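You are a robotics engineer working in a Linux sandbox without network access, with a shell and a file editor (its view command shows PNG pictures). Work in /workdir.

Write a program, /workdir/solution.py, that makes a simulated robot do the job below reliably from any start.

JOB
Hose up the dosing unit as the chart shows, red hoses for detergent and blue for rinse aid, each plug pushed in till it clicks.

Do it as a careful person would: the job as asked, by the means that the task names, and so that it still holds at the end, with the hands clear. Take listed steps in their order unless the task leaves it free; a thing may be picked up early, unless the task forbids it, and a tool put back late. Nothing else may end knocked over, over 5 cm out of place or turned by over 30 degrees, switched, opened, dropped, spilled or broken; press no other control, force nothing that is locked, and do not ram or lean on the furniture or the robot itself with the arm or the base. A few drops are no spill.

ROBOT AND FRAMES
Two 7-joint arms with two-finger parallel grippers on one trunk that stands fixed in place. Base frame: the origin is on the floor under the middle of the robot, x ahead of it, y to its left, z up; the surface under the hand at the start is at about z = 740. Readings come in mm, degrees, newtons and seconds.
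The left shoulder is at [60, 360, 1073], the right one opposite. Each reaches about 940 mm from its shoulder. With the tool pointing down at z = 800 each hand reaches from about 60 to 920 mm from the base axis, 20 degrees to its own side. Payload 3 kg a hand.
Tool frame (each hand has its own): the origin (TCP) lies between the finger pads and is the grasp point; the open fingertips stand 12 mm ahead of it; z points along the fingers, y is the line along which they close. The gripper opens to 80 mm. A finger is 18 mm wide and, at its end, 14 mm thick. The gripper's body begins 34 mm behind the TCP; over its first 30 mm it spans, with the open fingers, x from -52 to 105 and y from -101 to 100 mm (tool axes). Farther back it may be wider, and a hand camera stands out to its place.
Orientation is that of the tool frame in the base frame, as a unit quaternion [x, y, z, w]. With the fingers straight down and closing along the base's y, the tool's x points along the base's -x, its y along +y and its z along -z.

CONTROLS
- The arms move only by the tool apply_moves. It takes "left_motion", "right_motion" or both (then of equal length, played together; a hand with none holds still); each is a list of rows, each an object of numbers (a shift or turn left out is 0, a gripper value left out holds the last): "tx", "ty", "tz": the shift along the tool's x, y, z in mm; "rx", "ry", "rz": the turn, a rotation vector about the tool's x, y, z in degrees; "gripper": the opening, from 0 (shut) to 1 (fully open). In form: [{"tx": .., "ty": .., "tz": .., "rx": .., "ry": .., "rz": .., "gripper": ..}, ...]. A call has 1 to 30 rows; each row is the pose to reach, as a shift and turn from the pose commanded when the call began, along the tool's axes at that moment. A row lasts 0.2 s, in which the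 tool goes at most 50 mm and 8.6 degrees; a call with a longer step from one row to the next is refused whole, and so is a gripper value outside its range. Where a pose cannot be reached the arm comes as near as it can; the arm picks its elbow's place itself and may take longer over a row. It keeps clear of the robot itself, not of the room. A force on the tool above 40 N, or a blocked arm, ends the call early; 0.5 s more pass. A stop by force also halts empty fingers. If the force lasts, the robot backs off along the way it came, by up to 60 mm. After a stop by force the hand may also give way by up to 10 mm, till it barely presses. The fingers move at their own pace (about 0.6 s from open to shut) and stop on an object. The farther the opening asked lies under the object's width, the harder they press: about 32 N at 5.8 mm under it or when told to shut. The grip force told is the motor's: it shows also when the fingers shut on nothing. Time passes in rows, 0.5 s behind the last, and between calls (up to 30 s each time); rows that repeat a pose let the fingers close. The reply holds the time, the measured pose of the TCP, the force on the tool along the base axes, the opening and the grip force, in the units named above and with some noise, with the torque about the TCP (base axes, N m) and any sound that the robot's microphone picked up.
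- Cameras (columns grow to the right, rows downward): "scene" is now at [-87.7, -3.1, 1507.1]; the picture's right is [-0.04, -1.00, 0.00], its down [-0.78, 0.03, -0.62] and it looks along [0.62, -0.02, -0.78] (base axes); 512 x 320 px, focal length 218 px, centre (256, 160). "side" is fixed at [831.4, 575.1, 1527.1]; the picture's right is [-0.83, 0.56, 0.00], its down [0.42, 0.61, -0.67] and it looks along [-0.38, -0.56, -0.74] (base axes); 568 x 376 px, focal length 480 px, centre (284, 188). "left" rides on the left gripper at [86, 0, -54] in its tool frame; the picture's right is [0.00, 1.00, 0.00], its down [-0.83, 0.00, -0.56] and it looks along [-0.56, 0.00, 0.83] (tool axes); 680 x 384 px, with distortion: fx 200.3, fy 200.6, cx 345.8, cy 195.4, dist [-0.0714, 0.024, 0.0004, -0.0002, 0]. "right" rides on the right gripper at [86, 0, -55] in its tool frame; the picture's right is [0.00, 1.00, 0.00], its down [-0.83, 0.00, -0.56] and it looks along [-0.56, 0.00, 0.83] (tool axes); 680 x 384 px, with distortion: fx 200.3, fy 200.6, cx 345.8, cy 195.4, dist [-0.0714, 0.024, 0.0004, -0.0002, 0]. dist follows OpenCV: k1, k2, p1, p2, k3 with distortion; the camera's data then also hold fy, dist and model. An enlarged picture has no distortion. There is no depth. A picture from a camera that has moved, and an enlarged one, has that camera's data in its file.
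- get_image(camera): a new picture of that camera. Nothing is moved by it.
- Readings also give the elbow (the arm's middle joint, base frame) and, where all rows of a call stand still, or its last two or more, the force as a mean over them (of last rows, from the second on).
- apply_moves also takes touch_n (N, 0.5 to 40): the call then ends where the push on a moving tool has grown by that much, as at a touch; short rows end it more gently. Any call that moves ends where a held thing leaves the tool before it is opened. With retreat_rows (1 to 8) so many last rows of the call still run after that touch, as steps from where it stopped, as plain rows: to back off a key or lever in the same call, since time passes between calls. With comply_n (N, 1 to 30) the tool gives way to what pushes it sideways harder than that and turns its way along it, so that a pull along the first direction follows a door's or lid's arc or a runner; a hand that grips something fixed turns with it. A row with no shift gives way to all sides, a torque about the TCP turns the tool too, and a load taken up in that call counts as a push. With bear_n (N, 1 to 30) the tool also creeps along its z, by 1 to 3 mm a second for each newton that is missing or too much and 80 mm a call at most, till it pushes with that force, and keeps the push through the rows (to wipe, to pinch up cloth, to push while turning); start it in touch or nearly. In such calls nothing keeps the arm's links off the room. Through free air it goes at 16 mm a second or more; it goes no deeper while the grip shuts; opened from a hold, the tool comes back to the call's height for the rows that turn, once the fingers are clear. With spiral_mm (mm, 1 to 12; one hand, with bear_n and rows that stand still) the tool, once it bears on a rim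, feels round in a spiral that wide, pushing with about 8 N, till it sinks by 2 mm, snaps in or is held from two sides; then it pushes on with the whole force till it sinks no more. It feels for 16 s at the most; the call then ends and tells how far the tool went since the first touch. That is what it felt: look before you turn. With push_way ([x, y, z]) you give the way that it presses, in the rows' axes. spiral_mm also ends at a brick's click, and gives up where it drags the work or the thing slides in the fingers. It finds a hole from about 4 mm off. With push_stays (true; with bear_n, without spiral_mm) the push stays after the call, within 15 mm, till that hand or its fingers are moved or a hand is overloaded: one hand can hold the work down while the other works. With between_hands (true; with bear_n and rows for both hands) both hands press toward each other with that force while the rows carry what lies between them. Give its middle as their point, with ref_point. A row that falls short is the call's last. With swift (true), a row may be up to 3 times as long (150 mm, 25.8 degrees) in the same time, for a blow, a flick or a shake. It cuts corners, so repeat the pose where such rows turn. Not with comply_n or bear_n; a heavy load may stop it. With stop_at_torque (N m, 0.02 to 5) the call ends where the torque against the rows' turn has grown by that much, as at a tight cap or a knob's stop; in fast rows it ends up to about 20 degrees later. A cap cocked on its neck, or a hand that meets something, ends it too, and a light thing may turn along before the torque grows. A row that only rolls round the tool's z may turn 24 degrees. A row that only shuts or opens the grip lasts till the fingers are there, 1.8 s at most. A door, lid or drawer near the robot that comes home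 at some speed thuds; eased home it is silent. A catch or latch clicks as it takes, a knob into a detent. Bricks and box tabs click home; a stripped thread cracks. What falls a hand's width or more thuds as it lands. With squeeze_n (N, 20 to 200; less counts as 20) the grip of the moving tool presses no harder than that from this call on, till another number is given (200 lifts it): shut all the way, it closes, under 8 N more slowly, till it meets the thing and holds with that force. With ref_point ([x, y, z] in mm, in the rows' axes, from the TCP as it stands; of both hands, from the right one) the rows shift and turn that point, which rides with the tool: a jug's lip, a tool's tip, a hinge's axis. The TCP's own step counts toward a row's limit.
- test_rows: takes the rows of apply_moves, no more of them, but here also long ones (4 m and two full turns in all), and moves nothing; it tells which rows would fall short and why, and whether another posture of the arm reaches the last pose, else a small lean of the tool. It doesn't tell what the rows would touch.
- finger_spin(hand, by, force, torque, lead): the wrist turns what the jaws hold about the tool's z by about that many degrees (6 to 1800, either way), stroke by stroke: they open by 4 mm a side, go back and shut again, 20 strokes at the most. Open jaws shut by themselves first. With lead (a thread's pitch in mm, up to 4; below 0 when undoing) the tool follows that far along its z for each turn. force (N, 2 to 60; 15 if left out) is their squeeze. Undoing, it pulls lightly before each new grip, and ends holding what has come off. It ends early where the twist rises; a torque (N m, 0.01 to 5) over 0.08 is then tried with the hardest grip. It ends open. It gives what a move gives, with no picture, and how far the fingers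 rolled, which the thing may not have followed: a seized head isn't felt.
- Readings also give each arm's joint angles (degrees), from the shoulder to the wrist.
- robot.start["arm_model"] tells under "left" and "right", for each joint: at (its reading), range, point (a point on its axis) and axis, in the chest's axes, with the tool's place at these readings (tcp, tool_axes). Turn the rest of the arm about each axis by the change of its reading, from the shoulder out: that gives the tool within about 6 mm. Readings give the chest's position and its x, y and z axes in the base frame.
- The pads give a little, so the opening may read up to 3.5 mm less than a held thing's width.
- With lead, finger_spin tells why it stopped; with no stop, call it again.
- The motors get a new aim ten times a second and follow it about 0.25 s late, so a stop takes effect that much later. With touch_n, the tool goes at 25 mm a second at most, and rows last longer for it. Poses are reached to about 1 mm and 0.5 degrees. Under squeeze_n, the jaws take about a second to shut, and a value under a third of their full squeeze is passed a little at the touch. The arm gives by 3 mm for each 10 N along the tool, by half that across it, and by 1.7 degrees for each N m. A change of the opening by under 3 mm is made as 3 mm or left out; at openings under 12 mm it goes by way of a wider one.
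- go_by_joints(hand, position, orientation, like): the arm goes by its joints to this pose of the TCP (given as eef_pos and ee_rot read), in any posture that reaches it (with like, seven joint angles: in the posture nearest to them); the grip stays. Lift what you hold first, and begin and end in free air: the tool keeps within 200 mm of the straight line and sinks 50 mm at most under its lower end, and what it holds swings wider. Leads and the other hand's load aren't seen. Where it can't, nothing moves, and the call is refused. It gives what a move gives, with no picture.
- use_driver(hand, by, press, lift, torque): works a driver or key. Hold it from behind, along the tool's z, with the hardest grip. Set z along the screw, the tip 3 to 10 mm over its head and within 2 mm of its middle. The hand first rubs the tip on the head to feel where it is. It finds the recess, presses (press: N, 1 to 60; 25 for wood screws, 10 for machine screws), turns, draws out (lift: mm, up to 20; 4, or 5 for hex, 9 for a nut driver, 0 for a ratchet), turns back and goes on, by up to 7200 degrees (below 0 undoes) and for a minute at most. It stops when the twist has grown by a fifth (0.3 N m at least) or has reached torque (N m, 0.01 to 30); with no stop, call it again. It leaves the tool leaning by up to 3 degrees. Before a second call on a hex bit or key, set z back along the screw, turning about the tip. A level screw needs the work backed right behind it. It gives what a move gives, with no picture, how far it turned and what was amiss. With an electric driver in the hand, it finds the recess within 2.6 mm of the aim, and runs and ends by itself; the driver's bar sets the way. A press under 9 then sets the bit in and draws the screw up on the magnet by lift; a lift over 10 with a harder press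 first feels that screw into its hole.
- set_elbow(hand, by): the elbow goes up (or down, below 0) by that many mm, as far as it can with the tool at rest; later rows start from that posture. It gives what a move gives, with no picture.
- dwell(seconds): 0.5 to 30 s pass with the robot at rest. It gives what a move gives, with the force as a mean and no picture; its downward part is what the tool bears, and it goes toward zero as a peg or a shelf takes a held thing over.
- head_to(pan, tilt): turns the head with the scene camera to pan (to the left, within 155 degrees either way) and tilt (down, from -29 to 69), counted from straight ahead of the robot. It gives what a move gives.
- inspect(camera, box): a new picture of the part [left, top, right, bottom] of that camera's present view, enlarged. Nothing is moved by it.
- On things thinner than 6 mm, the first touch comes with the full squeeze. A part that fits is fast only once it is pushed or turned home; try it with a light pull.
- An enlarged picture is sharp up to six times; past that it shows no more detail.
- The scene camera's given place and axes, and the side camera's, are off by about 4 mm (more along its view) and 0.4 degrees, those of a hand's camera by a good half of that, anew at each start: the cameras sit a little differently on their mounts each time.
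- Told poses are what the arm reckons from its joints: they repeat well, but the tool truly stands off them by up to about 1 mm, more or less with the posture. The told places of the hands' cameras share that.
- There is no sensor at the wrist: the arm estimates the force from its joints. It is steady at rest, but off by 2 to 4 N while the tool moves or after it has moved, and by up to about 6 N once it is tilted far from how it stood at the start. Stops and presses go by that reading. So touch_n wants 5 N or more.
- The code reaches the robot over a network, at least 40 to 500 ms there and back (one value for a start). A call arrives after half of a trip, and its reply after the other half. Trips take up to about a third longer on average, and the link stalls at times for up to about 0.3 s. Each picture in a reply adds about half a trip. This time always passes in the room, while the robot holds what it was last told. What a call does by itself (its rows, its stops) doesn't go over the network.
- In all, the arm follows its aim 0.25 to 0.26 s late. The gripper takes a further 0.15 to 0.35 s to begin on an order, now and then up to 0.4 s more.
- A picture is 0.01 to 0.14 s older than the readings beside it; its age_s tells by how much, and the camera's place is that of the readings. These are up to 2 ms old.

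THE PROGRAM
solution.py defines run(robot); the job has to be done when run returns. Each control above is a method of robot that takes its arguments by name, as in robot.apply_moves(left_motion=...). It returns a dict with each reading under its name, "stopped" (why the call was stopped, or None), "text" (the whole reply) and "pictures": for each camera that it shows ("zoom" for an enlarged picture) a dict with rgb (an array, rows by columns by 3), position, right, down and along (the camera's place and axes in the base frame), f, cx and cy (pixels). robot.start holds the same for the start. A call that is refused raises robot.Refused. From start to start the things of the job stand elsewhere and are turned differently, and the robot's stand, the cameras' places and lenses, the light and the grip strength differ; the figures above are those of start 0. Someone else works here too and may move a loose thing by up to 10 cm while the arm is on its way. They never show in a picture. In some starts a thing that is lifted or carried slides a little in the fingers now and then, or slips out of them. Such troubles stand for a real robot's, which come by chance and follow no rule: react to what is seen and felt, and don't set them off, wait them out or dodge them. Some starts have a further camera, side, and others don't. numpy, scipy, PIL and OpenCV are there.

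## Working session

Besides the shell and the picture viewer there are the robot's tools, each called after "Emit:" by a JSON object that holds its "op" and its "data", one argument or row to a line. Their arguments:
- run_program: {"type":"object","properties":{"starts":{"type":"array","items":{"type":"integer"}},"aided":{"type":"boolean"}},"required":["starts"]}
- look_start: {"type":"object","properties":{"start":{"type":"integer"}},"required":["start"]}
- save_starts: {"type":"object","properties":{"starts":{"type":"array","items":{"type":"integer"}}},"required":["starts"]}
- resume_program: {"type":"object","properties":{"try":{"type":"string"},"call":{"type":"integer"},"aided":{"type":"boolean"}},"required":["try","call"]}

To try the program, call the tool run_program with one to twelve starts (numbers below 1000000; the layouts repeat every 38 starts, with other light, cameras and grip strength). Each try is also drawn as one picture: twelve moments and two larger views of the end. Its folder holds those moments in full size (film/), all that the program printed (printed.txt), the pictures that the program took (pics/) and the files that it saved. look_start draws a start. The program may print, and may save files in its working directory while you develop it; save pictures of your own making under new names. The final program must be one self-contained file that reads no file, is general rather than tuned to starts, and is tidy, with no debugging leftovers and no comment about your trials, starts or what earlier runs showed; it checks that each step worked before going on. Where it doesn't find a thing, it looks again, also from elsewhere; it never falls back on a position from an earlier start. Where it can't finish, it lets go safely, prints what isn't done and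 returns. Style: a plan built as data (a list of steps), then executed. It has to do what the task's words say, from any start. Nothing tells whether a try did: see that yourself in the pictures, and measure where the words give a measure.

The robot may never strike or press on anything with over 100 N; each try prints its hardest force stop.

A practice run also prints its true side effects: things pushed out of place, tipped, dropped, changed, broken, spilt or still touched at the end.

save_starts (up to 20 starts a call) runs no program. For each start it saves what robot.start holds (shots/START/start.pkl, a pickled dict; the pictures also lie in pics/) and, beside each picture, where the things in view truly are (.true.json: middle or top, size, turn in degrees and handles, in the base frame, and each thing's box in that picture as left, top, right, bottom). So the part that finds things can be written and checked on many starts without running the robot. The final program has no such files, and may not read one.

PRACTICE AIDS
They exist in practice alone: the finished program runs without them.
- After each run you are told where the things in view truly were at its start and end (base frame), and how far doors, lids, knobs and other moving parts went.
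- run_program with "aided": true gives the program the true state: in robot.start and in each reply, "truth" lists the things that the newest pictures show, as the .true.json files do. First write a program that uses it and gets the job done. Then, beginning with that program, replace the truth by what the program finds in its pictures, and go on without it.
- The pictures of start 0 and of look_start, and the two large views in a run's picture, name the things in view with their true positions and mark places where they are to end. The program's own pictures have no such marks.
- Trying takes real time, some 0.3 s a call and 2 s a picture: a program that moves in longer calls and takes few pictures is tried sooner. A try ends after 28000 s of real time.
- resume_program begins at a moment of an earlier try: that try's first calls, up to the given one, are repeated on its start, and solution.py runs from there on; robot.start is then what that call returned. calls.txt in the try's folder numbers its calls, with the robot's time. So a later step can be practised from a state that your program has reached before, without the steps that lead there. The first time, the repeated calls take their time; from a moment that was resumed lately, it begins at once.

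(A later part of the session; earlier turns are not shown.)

View /workdir/view/a.png

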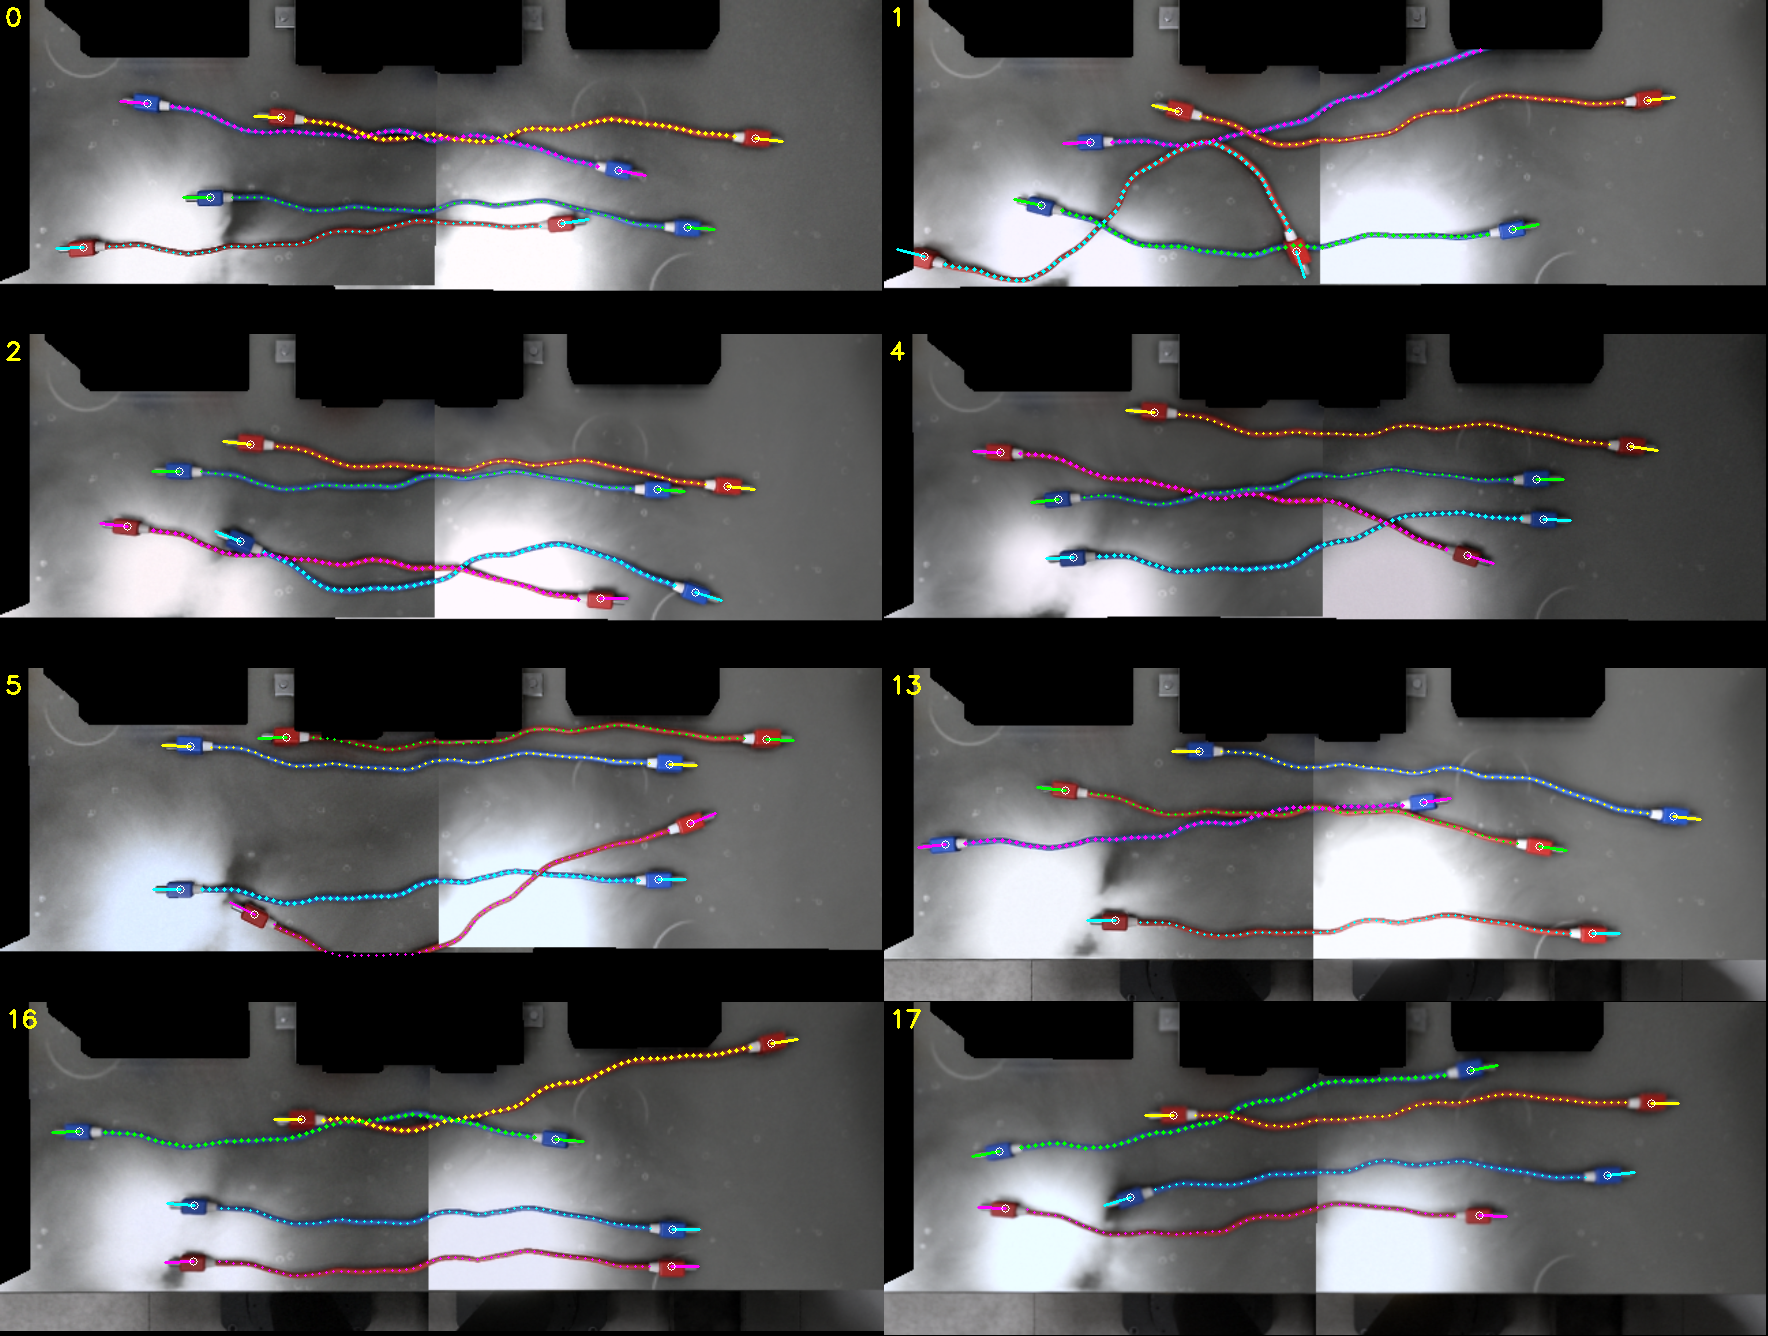

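```bash
cd /workdir && ls -la . src dev runs | head -120 && cat src/10_arm.py src/20_see.py
```

```text
.:
total 56
drwxr-xr-x  9 agent agent  4096 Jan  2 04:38 .
drwxr-xr-x 22 root  root   4096 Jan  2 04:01 ..
drwxr-xr-x  2 agent agent  4096 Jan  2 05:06 dev
drwxr-xr-x  2 agent agent  4096 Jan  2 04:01 pics
drwxr-xr-x 29 agent agent  4096 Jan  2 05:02 runs
drwxr-xr-x 40 agent agent  4096 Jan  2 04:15 shots
-rw-r--r--  1 agent agent 19008 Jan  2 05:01 solution.py
drwxr-xr-x  2 agent agent  4096 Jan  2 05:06 src
drwxr-xr-x  3 agent agent  4096 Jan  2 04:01 start0
drwxr-xr-x  2 agent agent  4096 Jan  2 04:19 view

dev:
total 110568
drwxr-xr-x 2 agent agent      4096 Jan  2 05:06 .
drwxr-xr-x 9 agent agent      4096 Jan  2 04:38 ..
-rw-r--r-- 1 agent agent 113123271 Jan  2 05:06 D.pkl
-rw-r--r-- 1 agent agent      1658 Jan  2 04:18 base.py
-rw-r--r-- 1 agent agent      5887 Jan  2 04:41 e1.py
-rw-r--r-- 1 agent agent       820 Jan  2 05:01 e2.py
-rw-r--r-- 1 agent agent      1058 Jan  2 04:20 geo.py
-rw-r--r-- 1 agent agent      1585 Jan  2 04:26 kin.py
-rw-r--r-- 1 agent agent       376 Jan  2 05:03 lib.py
-rw-r--r-- 1 agent agent      1040 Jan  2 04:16 m2.py
-rw-r--r-- 1 agent agent       315 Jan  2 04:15 mont.py
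-rw-r--r-- 1 agent agent       944 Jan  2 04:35 ortho.py
-rw-r--r-- 1 agent agent      1734 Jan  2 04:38 p1.py
-rw-r--r-- 1 agent agent       872 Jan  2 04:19 pm.py
-rw-r--r-- 1 agent agent      2783 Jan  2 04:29 scan.py
-rw-r--r-- 1 agent agent      1084 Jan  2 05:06 show.py
-rw-r--r-- 1 agent agent      2373 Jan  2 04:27 stats.py
-rw-r--r-- 1 agent agent      1613 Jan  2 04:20 t1.py
-rw-r--r-- 1 agent agent      1413 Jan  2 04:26 t2.py
-rw-r--r-- 1 agent agent       972 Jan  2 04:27 t3.py
-rw-r--r-- 1 agent agent       919 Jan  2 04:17 tr.py
-rw-r--r-- 1 agent agent       723 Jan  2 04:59 v1.py
-rw-r--r-- 1 agent agent       764 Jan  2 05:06 v2.py
-rw-r--r-- 1 agent agent       418 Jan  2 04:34 v5.py

runs:
total 116
drwxr-xr-x 29 agent agent 4096 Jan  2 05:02 .
drwxr-xr-x  9 agent agent 4096 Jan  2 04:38 ..
drwxr-xr-x  4 agent agent 4096 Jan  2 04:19 003_start0
drwxr-xr-x  4 agent agent 4096 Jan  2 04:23 004_start0
drwxr-xr-x  4 agent agent 4096 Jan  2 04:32 005_start0
drwxr-xr-x  4 agent agent 4096 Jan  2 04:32 005_start1
drwxr-xr-x  4 agent agent 4096 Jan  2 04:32 005_start3
drwxr-xr-x  4 agent agent 4096 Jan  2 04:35 006_start0
drwxr-xr-x  4 agent agent 4096 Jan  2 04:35 006_start1
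drwxr-xr-x  4 agent agent 4096 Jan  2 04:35 006_start10
drwxr-xr-x  4 agent agent 4096 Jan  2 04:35 006_start11
drwxr-xr-x  4 agent agent 4096 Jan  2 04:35 006_start2
drwxr-xr-x  4 agent agent 4096 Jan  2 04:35 006_start3
drwxr-xr-x  4 agent agent 4096 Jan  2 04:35 006_start4
drwxr-xr-x  4 agent agent 4096 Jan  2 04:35 006_start5
drwxr-xr-x  4 agent agent 4096 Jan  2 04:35 006_start6
drwxr-xr-x  4 agent agent 4096 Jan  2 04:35 006_start7
drwxr-xr-x  4 agent agent 4096 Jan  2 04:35 006_start8
drwxr-xr-x  4 agent agent 4096 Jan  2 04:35 006_start9
drwxr-xr-x  4 agent agent 4096 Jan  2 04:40 007_start9
drwxr-xr-x  4 agent agent 4096 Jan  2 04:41 008_start9
drwxr-xr-x  4 agent agent 4096 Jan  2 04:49 009_start9
drwxr-xr-x  4 agent agent 4096 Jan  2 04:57 010_start9
drwxr-xr-x  4 agent agent 4096 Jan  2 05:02 011_start12
drwxr-xr-x  4 agent agent 4096 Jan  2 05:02 011_start13
drwxr-xr-x  4 agent agent 4096 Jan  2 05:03 011_start14
drwxr-xr-x  4 agent agent 4096 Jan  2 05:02 011_start15
drwxr-xr-x  4 agent agent 4096 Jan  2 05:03 011_start16
drwxr-xr-x  4 agent agent 4096 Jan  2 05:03 011_start17

src:
total 44
drwxr-xr-x 2 agent agent  4096 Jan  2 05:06 .
drwxr-xr-x 9 agent agent  4096 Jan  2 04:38 ..
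-rw-r--r-- 1 agent agent  3447 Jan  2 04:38 10_arm.py
-rw-r--r-- 1 agent agent  2301 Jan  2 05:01 20_see.py
-rw-r--r-- 1 agent agent  6246 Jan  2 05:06 30_unit.py
-rw-r--r-- 1 agent agent 10791 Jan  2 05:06 40_hose.py
-rw-r--r-- 1 agent agent  6997 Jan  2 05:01 50_rig.py
import math

import cv2
import numpy as np
from scipy import ndimage
from scipy.optimize import least_squares
from scipy.spatial import cKDTree
from scipy.spatial.transform import Rotation

HANDS = ("left", "right")
SIDE = {"left": 1, "right": -1}
OTHER = {"left": "right", "right": "left"}
TABLE = 740.0


def vec(*values):
    return np.array(values, float)


X, Y, Z = np.eye(3)


def unit(v):
    return v / np.linalg.norm(v)


def heading(degrees):
    return vec(math.cos(math.radians(degrees)), math.sin(math.radians(degrees)), 0)


def turn(axis, degrees):
    return Rotation.from_rotvec(unit(axis) * degrees, degrees=True).as_matrix()


def grip_frame(tip, up, slant):
    """Tool axes on a plug that points along `tip`; the fingers lean towards the tip by `slant`."""
    up = unit(up - tip * (up @ tip))
    s, c = math.sin(math.radians(slant)), math.cos(math.radians(slant))
    z, x = tip * s - up * c, tip * c + up * s
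    return np.column_stack([x, np.cross(z, x), z])


class Arm:
    """Kinematics of one arm, for many postures at once."""

    def __init__(self, start, hand):
        model = start["arm_model"][hand]
        chest, axes = np.array(start["chest position"]), np.array(start["chest axes"])
        self.home = np.array(model["at"], float)
        self.low, self.high = np.array(model["range"], float).T
        self.points = np.array(model["point"]) @ axes + chest
        self.axes = np.array([unit(a) for a in np.array(model["axis"]) @ axes])
        self.tcp = np.array(model["tcp"]) @ axes + chest
        self.tool = (np.array(model["tool_axes"]) @ axes).T
        self.skew = np.array([np.cross(a, -np.eye(3)) for a in self.axes])

    def forward(self, q):
        """TCP, tool axes, joint points and joint axes for each row of q."""
        angle = np.radians(np.atleast_2d(q) - self.home)
        rot, shift = np.tile(np.eye(3), (len(angle), 1, 1)), np.zeros((len(angle), 3))
        points, axes = [], []
        for i, k in enumerate(self.skew):
            a = angle[:, i, None, None]
            points.append(rot @ self.points[i] + shift)
            axes.append(rot @ self.axes[i])
            rot = rot @ (np.eye(3) + np.sin(a) * k + (1 - np.cos(a)) * (k @ k))
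            shift = points[-1] - rot @ self.points[i]
        return rot @ self.tcp + shift, rot @ self.tool, np.stack(points, 1), np.stack(axes, 1)

    def jacobian(self, q):
        tcp, rot, points, axes = self.forward(q)
        return tcp, rot, np.concatenate([np.cross(axes, tcp[:, None] - points) / 300, axes], 2).transpose(0, 2, 1)

    def inverse(self, place, rot, seeds, rounds=40):
        """Postures near the seeds that reach the pose (rot None: the place alone), and which of them do."""
        q = np.array(seeds, float).reshape(-1, 7)
        for _ in range(rounds):
            tcp, now, jac = self.jacobian(q)
            error = (place - tcp) / 300
            if rot is None:
                jac = jac[:, :3]
            else:
                error = np.hstack([error, Rotation.from_matrix(rot @ now.transpose(0, 2, 1)).as_rotvec()])
            damped = jac @ jac.transpose(0, 2, 1) + 1e-3 * np.eye(error.shape[1])
            step = (jac.transpose(0, 2, 1) @ np.linalg.solve(damped, error[..., None]))[..., 0]
            step *= 0.5 / np.maximum(0.5, np.abs(step).max(1, keepdims=True))
            q = np.clip(q + np.degrees(step), self.low + 4, self.high - 4)
        return q, np.abs(error).max(1) < 2e-3


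class View:
    """An enlarged picture from a hand camera, white-balanced, with that camera's pose."""

    def __init__(self, picture, hand, tool):
        self.hand, self.tool = hand, tool
        self.told = np.array(picture["position"], float), np.array([picture[k] for k in ("right", "down", "along")])
        self.place, self.axes = self.told
        self.focal, self.centre = picture["f"], vec(picture["cx"], picture["cy"])
        self.rgb = picture["rgb"].astype(np.float32)
        grey = self.rgb[::3, ::3].reshape(-1, 3)
        top = grey.max(1)
        grey = grey[(np.ptp(grey, axis=1) < 0.3 * top) & (top > 40) & (top < 240)]
        if len(grey) > 200:
            self.rgb /= np.median(grey / grey.mean(1, keepdims=True), axis=0)

    def correct(self, mount):
        """Applies the camera's mounting error: a shift (mm) and a turn (degrees) in tool axes."""
        self.place = self.told[0] + self.tool @ mount[:3]
        self.axes = self.told[1] @ Rotation.from_rotvec(self.tool @ mount[3:], degrees=True).as_matrix().T
        return self

    def pixel(self, points):
        local = (points - self.place) @ self.axes.T
        return local[..., :2] / np.maximum(local[..., 2:], 1) * self.focal + self.centre

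    def ground(self, pixel, z):
        """The point at height z that a pixel shows."""
        ray = np.append((pixel - self.centre) / self.focal, 1) @ self.axes
        return self.place + ray * (z - self.place[2]) / ray[2]

    def sample(self, grid):
        """The colours seen at a grid of points, and which of the points are in the picture."""
        uv = self.pixel(grid).astype(np.float32)
        inside = ((uv >= 0) & (uv <= vec(*self.rgb.shape[1::-1]) - 1)).all(-1)
        return cv2.remap(self.rgb, uv, None, cv2.INTER_LINEAR, borderMode=cv2.BORDER_REPLICATE), inside


def tint(rgb, colour):
    """How surely each pixel is red, or blue, from 0 to 1."""
    r, g, b = np.moveaxis(rgb, -1, 0)
    excess = r - np.maximum(g, b) if colour == "red" else b - np.maximum(r, (r + g) / 2)
    return np.clip((excess / (rgb.max(-1) + 20) - 0.15) / 0.25, 0, 1)


def level_grid(low, high, z, step):
    x, y = np.meshgrid(np.arange(low[0], high[0], step), np.arange(low[1], high[1], step), indexing="ij")
    return np.stack([x, y, np.full_like(x, z)], -1)
```

```bash
cd /workdir && cat src/30_unit.py src/40_hose.py
```

```text
# The dosing unit's parts. Each has the height of its sockets, their places along its row (to the left), and
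# its solid boxes as (x from, x to, y from, y to, top) about the middle of that row.
PARTS = {
    "pump": dict(z=825, sockets={"detergent IN": 90, "detergent OUT": 34, "rinse IN": -34, "rinse OUT": -90},
                 boxes=[(-48, 45, -122, 122, 825), (-57, -40, 33, 93, 815), (-57, -40, -93, -33, 815)]),
    "cans": dict(z=862.5, sockets={"rinse CAN": 40, "detergent CAN": -40},
                 boxes=[(-34, 33, -78, 78, 845), (-24, 12, -58, 58, 863), (-41, 43, -87, 87, 760)]),
    "block": dict(z=785, sockets={"BOILER": 48, "TANK": -48},
                  boxes=[(-40, 27, -74, 74, 785), (-10, 10, -10, 10, 811), (-6, 6, -6, 6, 823)]),
}
# What stands around the unit, about the pump's middle: the parts tray, the strip with the chart, the side wall.
WALL = -580
SURROUNDINGS = [(-275, 100, 422, 700, 825), (85, 200, -350, 450, 1070), (-500, 200, WALL - 100, WALL, 1500)]


def ring_mean(image, inner, outer, step):
    reach = int(outer / step) + 2
    radius = np.hypot(*np.mgrid[-reach:reach + 1, -reach:reach + 1]) * step
    kernel = np.clip(np.minimum(radius - inner, outer - radius) / step + 0.5, 0, 1).astype(np.float32)
    return cv2.filter2D(image, -1, kernel / kernel.sum(), borderType=cv2.BORDER_REPLICATE)


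def socket_response(rgb, part, name, step):
    """How much each point of a top view looks like the middle of that empty socket; 1 at best."""
    light = rgb.max(-1)
    if part == "block":
        ring = ring_mean(light, 7.5, 13, step)
        return (2 * ring - ring_mean(light, -1, 7.5, step) - ring_mean(light, 13, 17, step)) / (ring + 20)
    colour = tint(rgb, "red" if name.startswith("detergent") else "blue")
    if part == "cans":
        ring = ring_mean(light, 5, 9, step)
        return 1.5 * ring_mean(colour, 5, 9, step) * (ring - ring_mean(light, -1, 5, step)) / (ring + 20)
    return ring_mean(colour, 7.5, 12.5, step) - ring_mean(colour, -1, 7.5, step) / 2 - ring_mean(colour, 12.5, 17, step) / 2


class Unit:
    """Where the parts of the dosing unit stand: for each the middle of its socket row, and its turn."""

    def __init__(self, poses):
        self.poses = poses

    def socket(self, name):
        part = next(p for p in PARTS if name in PARTS[p]["sockets"])
        middle, angle = self.poses[part]
        return middle + PARTS[part]["sockets"][name] * heading(angle + 90)

    def at(self, x, y, z):
        """The point at height z that lies x behind and y to the left of the pump's middle."""
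        middle, angle = self.poses["pump"]
        return vec(middle[0], middle[1], z) + x * heading(angle) + y * heading(angle + 90)

    def solids(self):
        """The corners of every box that the hands must keep off, the four upper ones first."""
        for part, (middle, angle) in self.poses.items():
            for x0, x1, y0, y1, top in PARTS[part]["boxes"] + (SURROUNDINGS if part == "pump" else []):
                yield np.array([vec(middle[0], middle[1], z) + x * heading(angle) + y * heading(angle + 90)
                                for z in (top, TABLE) for x, y in ((x0, y0), (x0, y1), (x1, y1), (x1, y0))])


def find_unit(views):
    """A first place for each part, from the pattern of its sockets; None if a part is not seen."""
    step, poses = 1.5, {}
    low, high, angles = vec(350, -600), vec(850, 600), np.arange(-12, 12.1, 1.5)
    for part, shape in PARTS.items():
        grid = level_grid(low, high, shape["z"], step)
        seen = [view.sample(grid) for view in views]
        maps = {name: np.max([socket_response(rgb, part, name, step) * inside for rgb, inside in seen], 0)
                for name in shape["sockets"]}
        best = (0.3, None, None)
        for angle in angles:
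            score = np.mean([ndimage.shift(ndimage.maximum_filter(maps[name], 3), -along * heading(angle + 90)[:2] / step, order=0)
                             for name, along in shape["sockets"].items()], 0)
            if score.max() > best[0]:
                best = (score.max(), grid.reshape(-1, 3)[score.argmax()], angle)
        if best[1] is None:
            return None
        poses[part] = best[1:]
        if part == "pump":
            low, high, angles = best[1] - vec(70, 500, 0), best[1] + vec(70, 500, 0), [best[2]]
    return Unit(poses)


def spot_socket(view, part, name, near):
    """The pixel at which a view shows an empty socket close to the given point, or None."""
    step = 0.4
    grid = level_grid(near - 28, near + 28, near[2], step)
    rgb, inside = view.sample(grid)
    if not inside[25:-25, 25:-25].all():
        return None
    response = socket_response(rgb, part, name, step)[42:-42, 42:-42]
    if response.max() < 0.5:
        return None
    peak = np.maximum(response - 0.93 * response.max(), 0)
    return view.pixel((grid[42:-42, 42:-42] * peak[..., None]).sum((0, 1)) / peak.sum())


def calibrate(views, unit_guess):
    """Fits the parts' places and both cameras' mounting errors to all sightings of the sockets."""
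    sightings = [(view, part, name, pixel) for view in views for part in PARTS for name in PARTS[part]["sockets"]
                 if (pixel := spot_socket(view, part, name, unit_guess.socket(name))) is not None]
    if any(sum(s[1] == part for s in sightings) < 2 for part in PARTS):
        return None

    def unpack(x):
        moves = x[12:].reshape(-1, 4)
        poses = {part: (unit_guess.poses[part][0] + move[:3], unit_guess.poses["pump"][1] + move[3])
                 for part, move in zip(PARTS, moves)}
        return Unit(poses), dict(zip(HANDS, x[:12].reshape(2, 6))), moves

    def misfit(x):
        fitted, mounts, moves = unpack(x)
        for view in views:
            view.correct(mounts[view.hand])
        errors = [(view.ground(pixel, fitted.socket(name)[2]) - fitted.socket(name))[:2] / 0.4
                  for view, _, name, pixel in sightings]
        priors = [mount / vec(2, 2, 2, 0.25, 0.25, 0.25) for mount in mounts.values()]
        return np.concatenate(errors + priors + [moves[:, 2] / 0.7, moves[:, 3] - moves[0, 3]])

    fit = least_squares(misfit, np.zeros(12 + 4 * len(PARTS)), loss="soft_l1", f_scale=2)
    return unpack(fit.x)[:2]


COLOURS = ("red", "blue")
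HOSE_LENGTH = 480
PLUG_Z = TABLE + 8.5
COLLAR_END = 24


class Plug:
    """A plug that lies on the table: the middle of its body, and the way its nose points."""

    def __init__(self, colour, x, y, angle):
        self.colour, self.centre, self.angle = colour, vec(x, y, PLUG_Z), angle
        self.tip, self.across = heading(angle), heading(angle + 90)

    def outline(self, points, eye):
        """Signed distance of points from the body's outline as it is seen from `eye`."""
        ray = (self.centre - eye) / (self.centre[2] - eye[2])
        offset = points - self.centre
        offset = (offset - offset[..., 2:] * ray)[..., :2]
        edges = np.array([21 * self.tip[:2], 12 * self.across[:2], 12 * ray[:2] + 1e-6])
        normals = edges[:, ::-1] * (1, -1) / np.linalg.norm(edges, axis=1, keepdims=True)
        return (np.abs(offset @ normals.T) - np.abs(normals @ edges.T).sum(1) / 2).max(-1) - 2.5


class Hose:
    """A traced hose: its plugs that were found, and its path from the first of them."""

    def __init__(self, plugs, path):
        self.colour, self.plugs, self.path = plugs[0].colour, plugs, path
        self.covered = False


class Scene:
    """A top view of the table made from hand-camera pictures, with the plugs that lie on it."""

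    def __init__(self, views, dosing, low, high, step):
        self.views, self.dosing, self.step = views, dosing, step
        self.grid = level_grid(low, high, TABLE + 4, step)
        self.rgb = np.zeros(self.grid.shape, np.float32)
        nearest = np.full(self.grid.shape[:2], np.inf)
        for view in views:
            rgb, inside = view.sample(self.grid)
            distance = np.where(inside & ~self.hidden_from(view), np.linalg.norm(self.grid - view.place, axis=2), np.inf)
            self.rgb[distance < nearest] = rgb[distance < nearest]
            nearest = np.minimum(nearest, distance)
        self.unseen = np.isinf(nearest)
        self.tints = {colour: tint(self.rgb, colour) for colour in COLOURS}
        self.plugs = [plug for colour in COLOURS for plug in self.find_plugs(colour)]

    def cell(self, points):
        return (points[..., :2] - self.grid[0, 0, :2]) / self.step

    def read(self, image, points, order=1):
        return ndimage.map_coordinates(image, np.moveaxis(self.cell(points), -1, 0), order=order, mode="nearest")

    def fill(self, image, points, value):
        outline = cv2.convexHull(np.round(self.cell(points)[:, ::-1]).astype(np.int32))
        return cv2.fillConvexPoly(image, outline, value)

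    def hidden_from(self, view):
        mask = np.zeros(self.grid.shape[:2], np.uint8)
        for corners in self.dosing.solids():
            rays = corners - view.place
            depth = np.maximum(-rays[:, 2:], 20)
            self.fill(mask, view.place + rays * (view.place[2] - TABLE - 4) / depth, 1)
        return ndimage.binary_dilation(mask, iterations=round(1.5 / self.step))

    def nearest_view(self, point):
        return min(self.views, key=lambda view: np.linalg.norm(view.place - point))

    def find_plugs(self, colour):
        mask = ndimage.binary_closing(self.tints[colour] > 0.5)
        depth = ndimage.gaussian_filter(ndimage.distance_transform_edt(mask) * self.step, 2 / self.step)
        peaks = (depth == ndimage.maximum_filter(depth, round(12 / self.step))) & (depth > 5)
        plugs = []
        for score, plug in sorted((self.fit_plug(colour, p) for p in self.grid[peaks][:40]), key=lambda f: -f[0]):
            if score > 0.62 and all(np.linalg.norm(plug.centre - other.centre) > 14 for other in plugs):
                plugs.append(plug)
        return plugs

    def fit_plug(self, colour, near):
        """The plug that best explains the coloured patch at a point, and how well, from 0 to 1."""
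        view = self.nearest_view(near)
        grid = level_grid(near - 44, near + 44, PLUG_Z, max(0.7, self.step * 0.7))
        rgb = view.sample(grid)[0]
        shade, light = tint(rgb, colour), rgb.min(-1)

        def patch(plug, image, along, across):
            points = plug.centre + np.reshape(along, (-1, 1, 1)) * plug.tip + np.reshape(across, (-1, 1)) * plug.across
            return ndimage.map_coordinates(image, np.moveaxis((points - grid[0, 0])[..., :2], -1, 0) / (grid[1, 0, 0] - grid[0, 0, 0]), order=1)

        def likeness(plug):
            body = patch(plug, shade, [-10, -5, 0, 5, 10], [-6, 0, 6]).mean()
            collar = 1 - patch(plug, shade, [-21, -19], [-2, 2]).mean()
            white = np.clip(patch(plug, light, [-21, -19], [-2, 2]).mean() / (patch(plug, light, [-5, 5], [-5, 5]).mean() + 15) - 1, 0, 1)
            hose = patch(plug, shade, [-29, -33, -37], [-3, 0, 3]).max(1).mean()
            nose = 1 - patch(plug, shade, [19, 22, 25], [0]).mean()
            return body * (0.35 * collar + 0.2 * white + 0.3 * hose + 0.15 * nose)

        def misfit(x):
            distance = Plug(colour, *x).outline(grid[::2, ::2], view.place).ravel()
            return (np.clip(0.5 - distance / 3, 0, 1) - shade[::2, ::2].ravel()) * np.clip(3 - distance / 2, 0.0, 1)

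        start = view.ground(view.pixel(near), PLUG_Z)
        angle = max(range(0, 360, 10), key=lambda a: likeness(Plug(colour, start[0], start[1], a)))
        window = np.linalg.norm(grid[::2, ::2] - start, axis=2).ravel() < 24
        fit = least_squares(lambda x: (np.clip(0.5 - Plug(colour, *x).outline(grid[::2, ::2], view.place).ravel() / 3, 0, 1) - shade[::2, ::2].ravel())[window],
                            [start[0], start[1], angle], x_scale=[1, 1, 5], max_nfev=15)
        plug = Plug(colour, *fit.x)
        return likeness(plug), plug

    def trace(self, plug):
        """Follows the hose from a plug by beam search: the possible paths, and their scores, step by step."""
        own = ndimage.gaussian_filter(self.tints[plug.colour], 2 / self.step)
        other = np.maximum(sum(self.tints.values()) - self.tints[plug.colour], self.unseen)
        evidence = np.maximum(np.minimum(own, 0.9), 0.4 * other)
        paths = (plug.centre - COLLAR_END * plug.tip)[None, None] * (1, 1, 0) + (0, 0, TABLE + 3)
        angles, scores, stages = np.radians([plug.angle + 180]), np.zeros(1), []
        bends = np.radians(np.arange(-21, 22, 7))
        for _ in range(round((HOSE_LENGTH + 30) / 8)):
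            parent = np.repeat(np.arange(len(paths)), len(bends))
            angles = (angles[:, None] + bends).ravel()
            stride = 8 * np.column_stack([np.cos(angles), np.sin(angles), 0 * angles])
            ends = paths[parent, -1] + stride
            scores = (scores[:, None] - 2.0 * bends ** 2).ravel() + (self.read(evidence, ends) + self.read(evidence, ends - stride / 2)) / 2
            order = np.argsort(-scores)
            cells = np.column_stack([ends[:, :2] / 3, angles / 0.2]).round().astype(np.int64) @ (10 ** 8, 10 ** 4, 1)
            keep = order[np.sort(np.unique(cells[order], return_index=True)[1])[:500]]
            paths = np.concatenate([paths[parent[keep]], ends[keep, None]], 1)
            angles, scores = angles[keep], scores[keep]
            stages.append((paths, scores))
        return stages

    def find_hoses(self):
        """Pairs up the plugs by tracing; a plug whose other end is not seen gives a hose with one plug."""
        traces = {plug: self.trace(plug) for plug in self.plugs}
        links = []
        for plug, stages in traces.items():
            for mate in self.plugs:
                if mate is not plug and mate.colour == plug.colour:
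                    for paths, scores in stages[-8:]:
                        miss = np.linalg.norm((paths[:, -1] - mate.centre + COLLAR_END * mate.tip)[:, :2], axis=1)
                        along = (paths[:, -1] - paths[:, -2]) @ mate.tip / 8
                        steps = paths.shape[1] - 1
                        merit = scores / steps - np.maximum(miss - 4, 0) / 40 - (1 - along) / 2 - abs(8 * steps - HOSE_LENGTH) / 200
                        links.append((merit.max(), plug, mate, paths[merit.argmax()]))
        hoses, free = [], list(self.plugs)
        for merit, plug, mate, path in sorted(links, key=lambda link: -link[0]):
            if merit > 0.45 and plug in free and mate in free:
                hoses.append(Hose([plug, mate], path))
                free = [p for p in free if p not in (plug, mate)]
        for plug in free:
            path = traces[plug][-5][0][0]
            seen = np.cumsum(self.read(self.tints[plug.colour], path) - 0.5)
            hoses.append(Hose([plug], path[:max(2, seen.argmax() + 1)]))
        for hose in hoses:
            hose.covered = self.is_covered(hose, hoses)
        return hoses

    def is_covered(self, hose, hoses):
        """Whether another hose or plug may lie across this one."""
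        fine = resample(np.vstack([hose.plugs[0].centre, hose.path] + [p.centre for p in hose.plugs[1:]]), 1.5)
        above = self.read(self.tints[COLOURS[1 - COLOURS.index(hose.colour)]], fine) > 0.5
        above &= self.read(self.tints[hose.colour], fine) < 0.4
        alike = [other.path for other in hoses if other is not hose and other.colour == hose.colour]
        return above.sum() >= 2 or any(cKDTree(fine[:, :2]).query(resample(path, 1.5)[:, :2])[0].min() < 3 for path in alike)

    def relief(self, without=None, margin=0):
        """The height of what stands or lies on the table, leaving out a plug or a whole hose."""
        lying = np.maximum(*self.tints.values()) > 0.5
        gone = [] if without is None else without.plugs if isinstance(without, Hose) else [without]
        for plug in gone:
            lying &= plug.outline(self.grid, self.nearest_view(plug.centre).place) > 1.5 + self.step
        if isinstance(without, Hose):
            lying[lying] = cKDTree(resample(without.path, 2)[:, :2]).query(self.grid[lying][:, :2])[0] > 5.5
        heights = np.where(ndimage.binary_opening(lying), TABLE + 6, TABLE).astype(np.float32)
        for plug in self.plugs:
            if plug not in gone:
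                for half_length, half_width, top in ((26, 5, 14), (13, 9, 17)):
                    corners = [plug.centre + a * half_length * plug.tip + b * half_width * plug.across for a in (1, -1) for b in (1, -1)]
                    self.fill(heights, np.array(corners), TABLE + top)
        fixed = np.zeros_like(heights)
        for corners in sorted(self.dosing.solids(), key=lambda c: c[0, 2]):
            self.fill(fixed, corners, corners[0, 2] + 4)
        return np.maximum(heights, ndimage.maximum_filter(fixed, 2 * round((4 + margin) / self.step) + 1))


def resample(path, spacing):
    run = np.append(0, np.cumsum(np.linalg.norm(np.diff(path, axis=0), axis=1)))
    return np.column_stack([np.interp(np.arange(0, run[-1] + 1e-6, spacing), run, axis) for axis in path.T])
```

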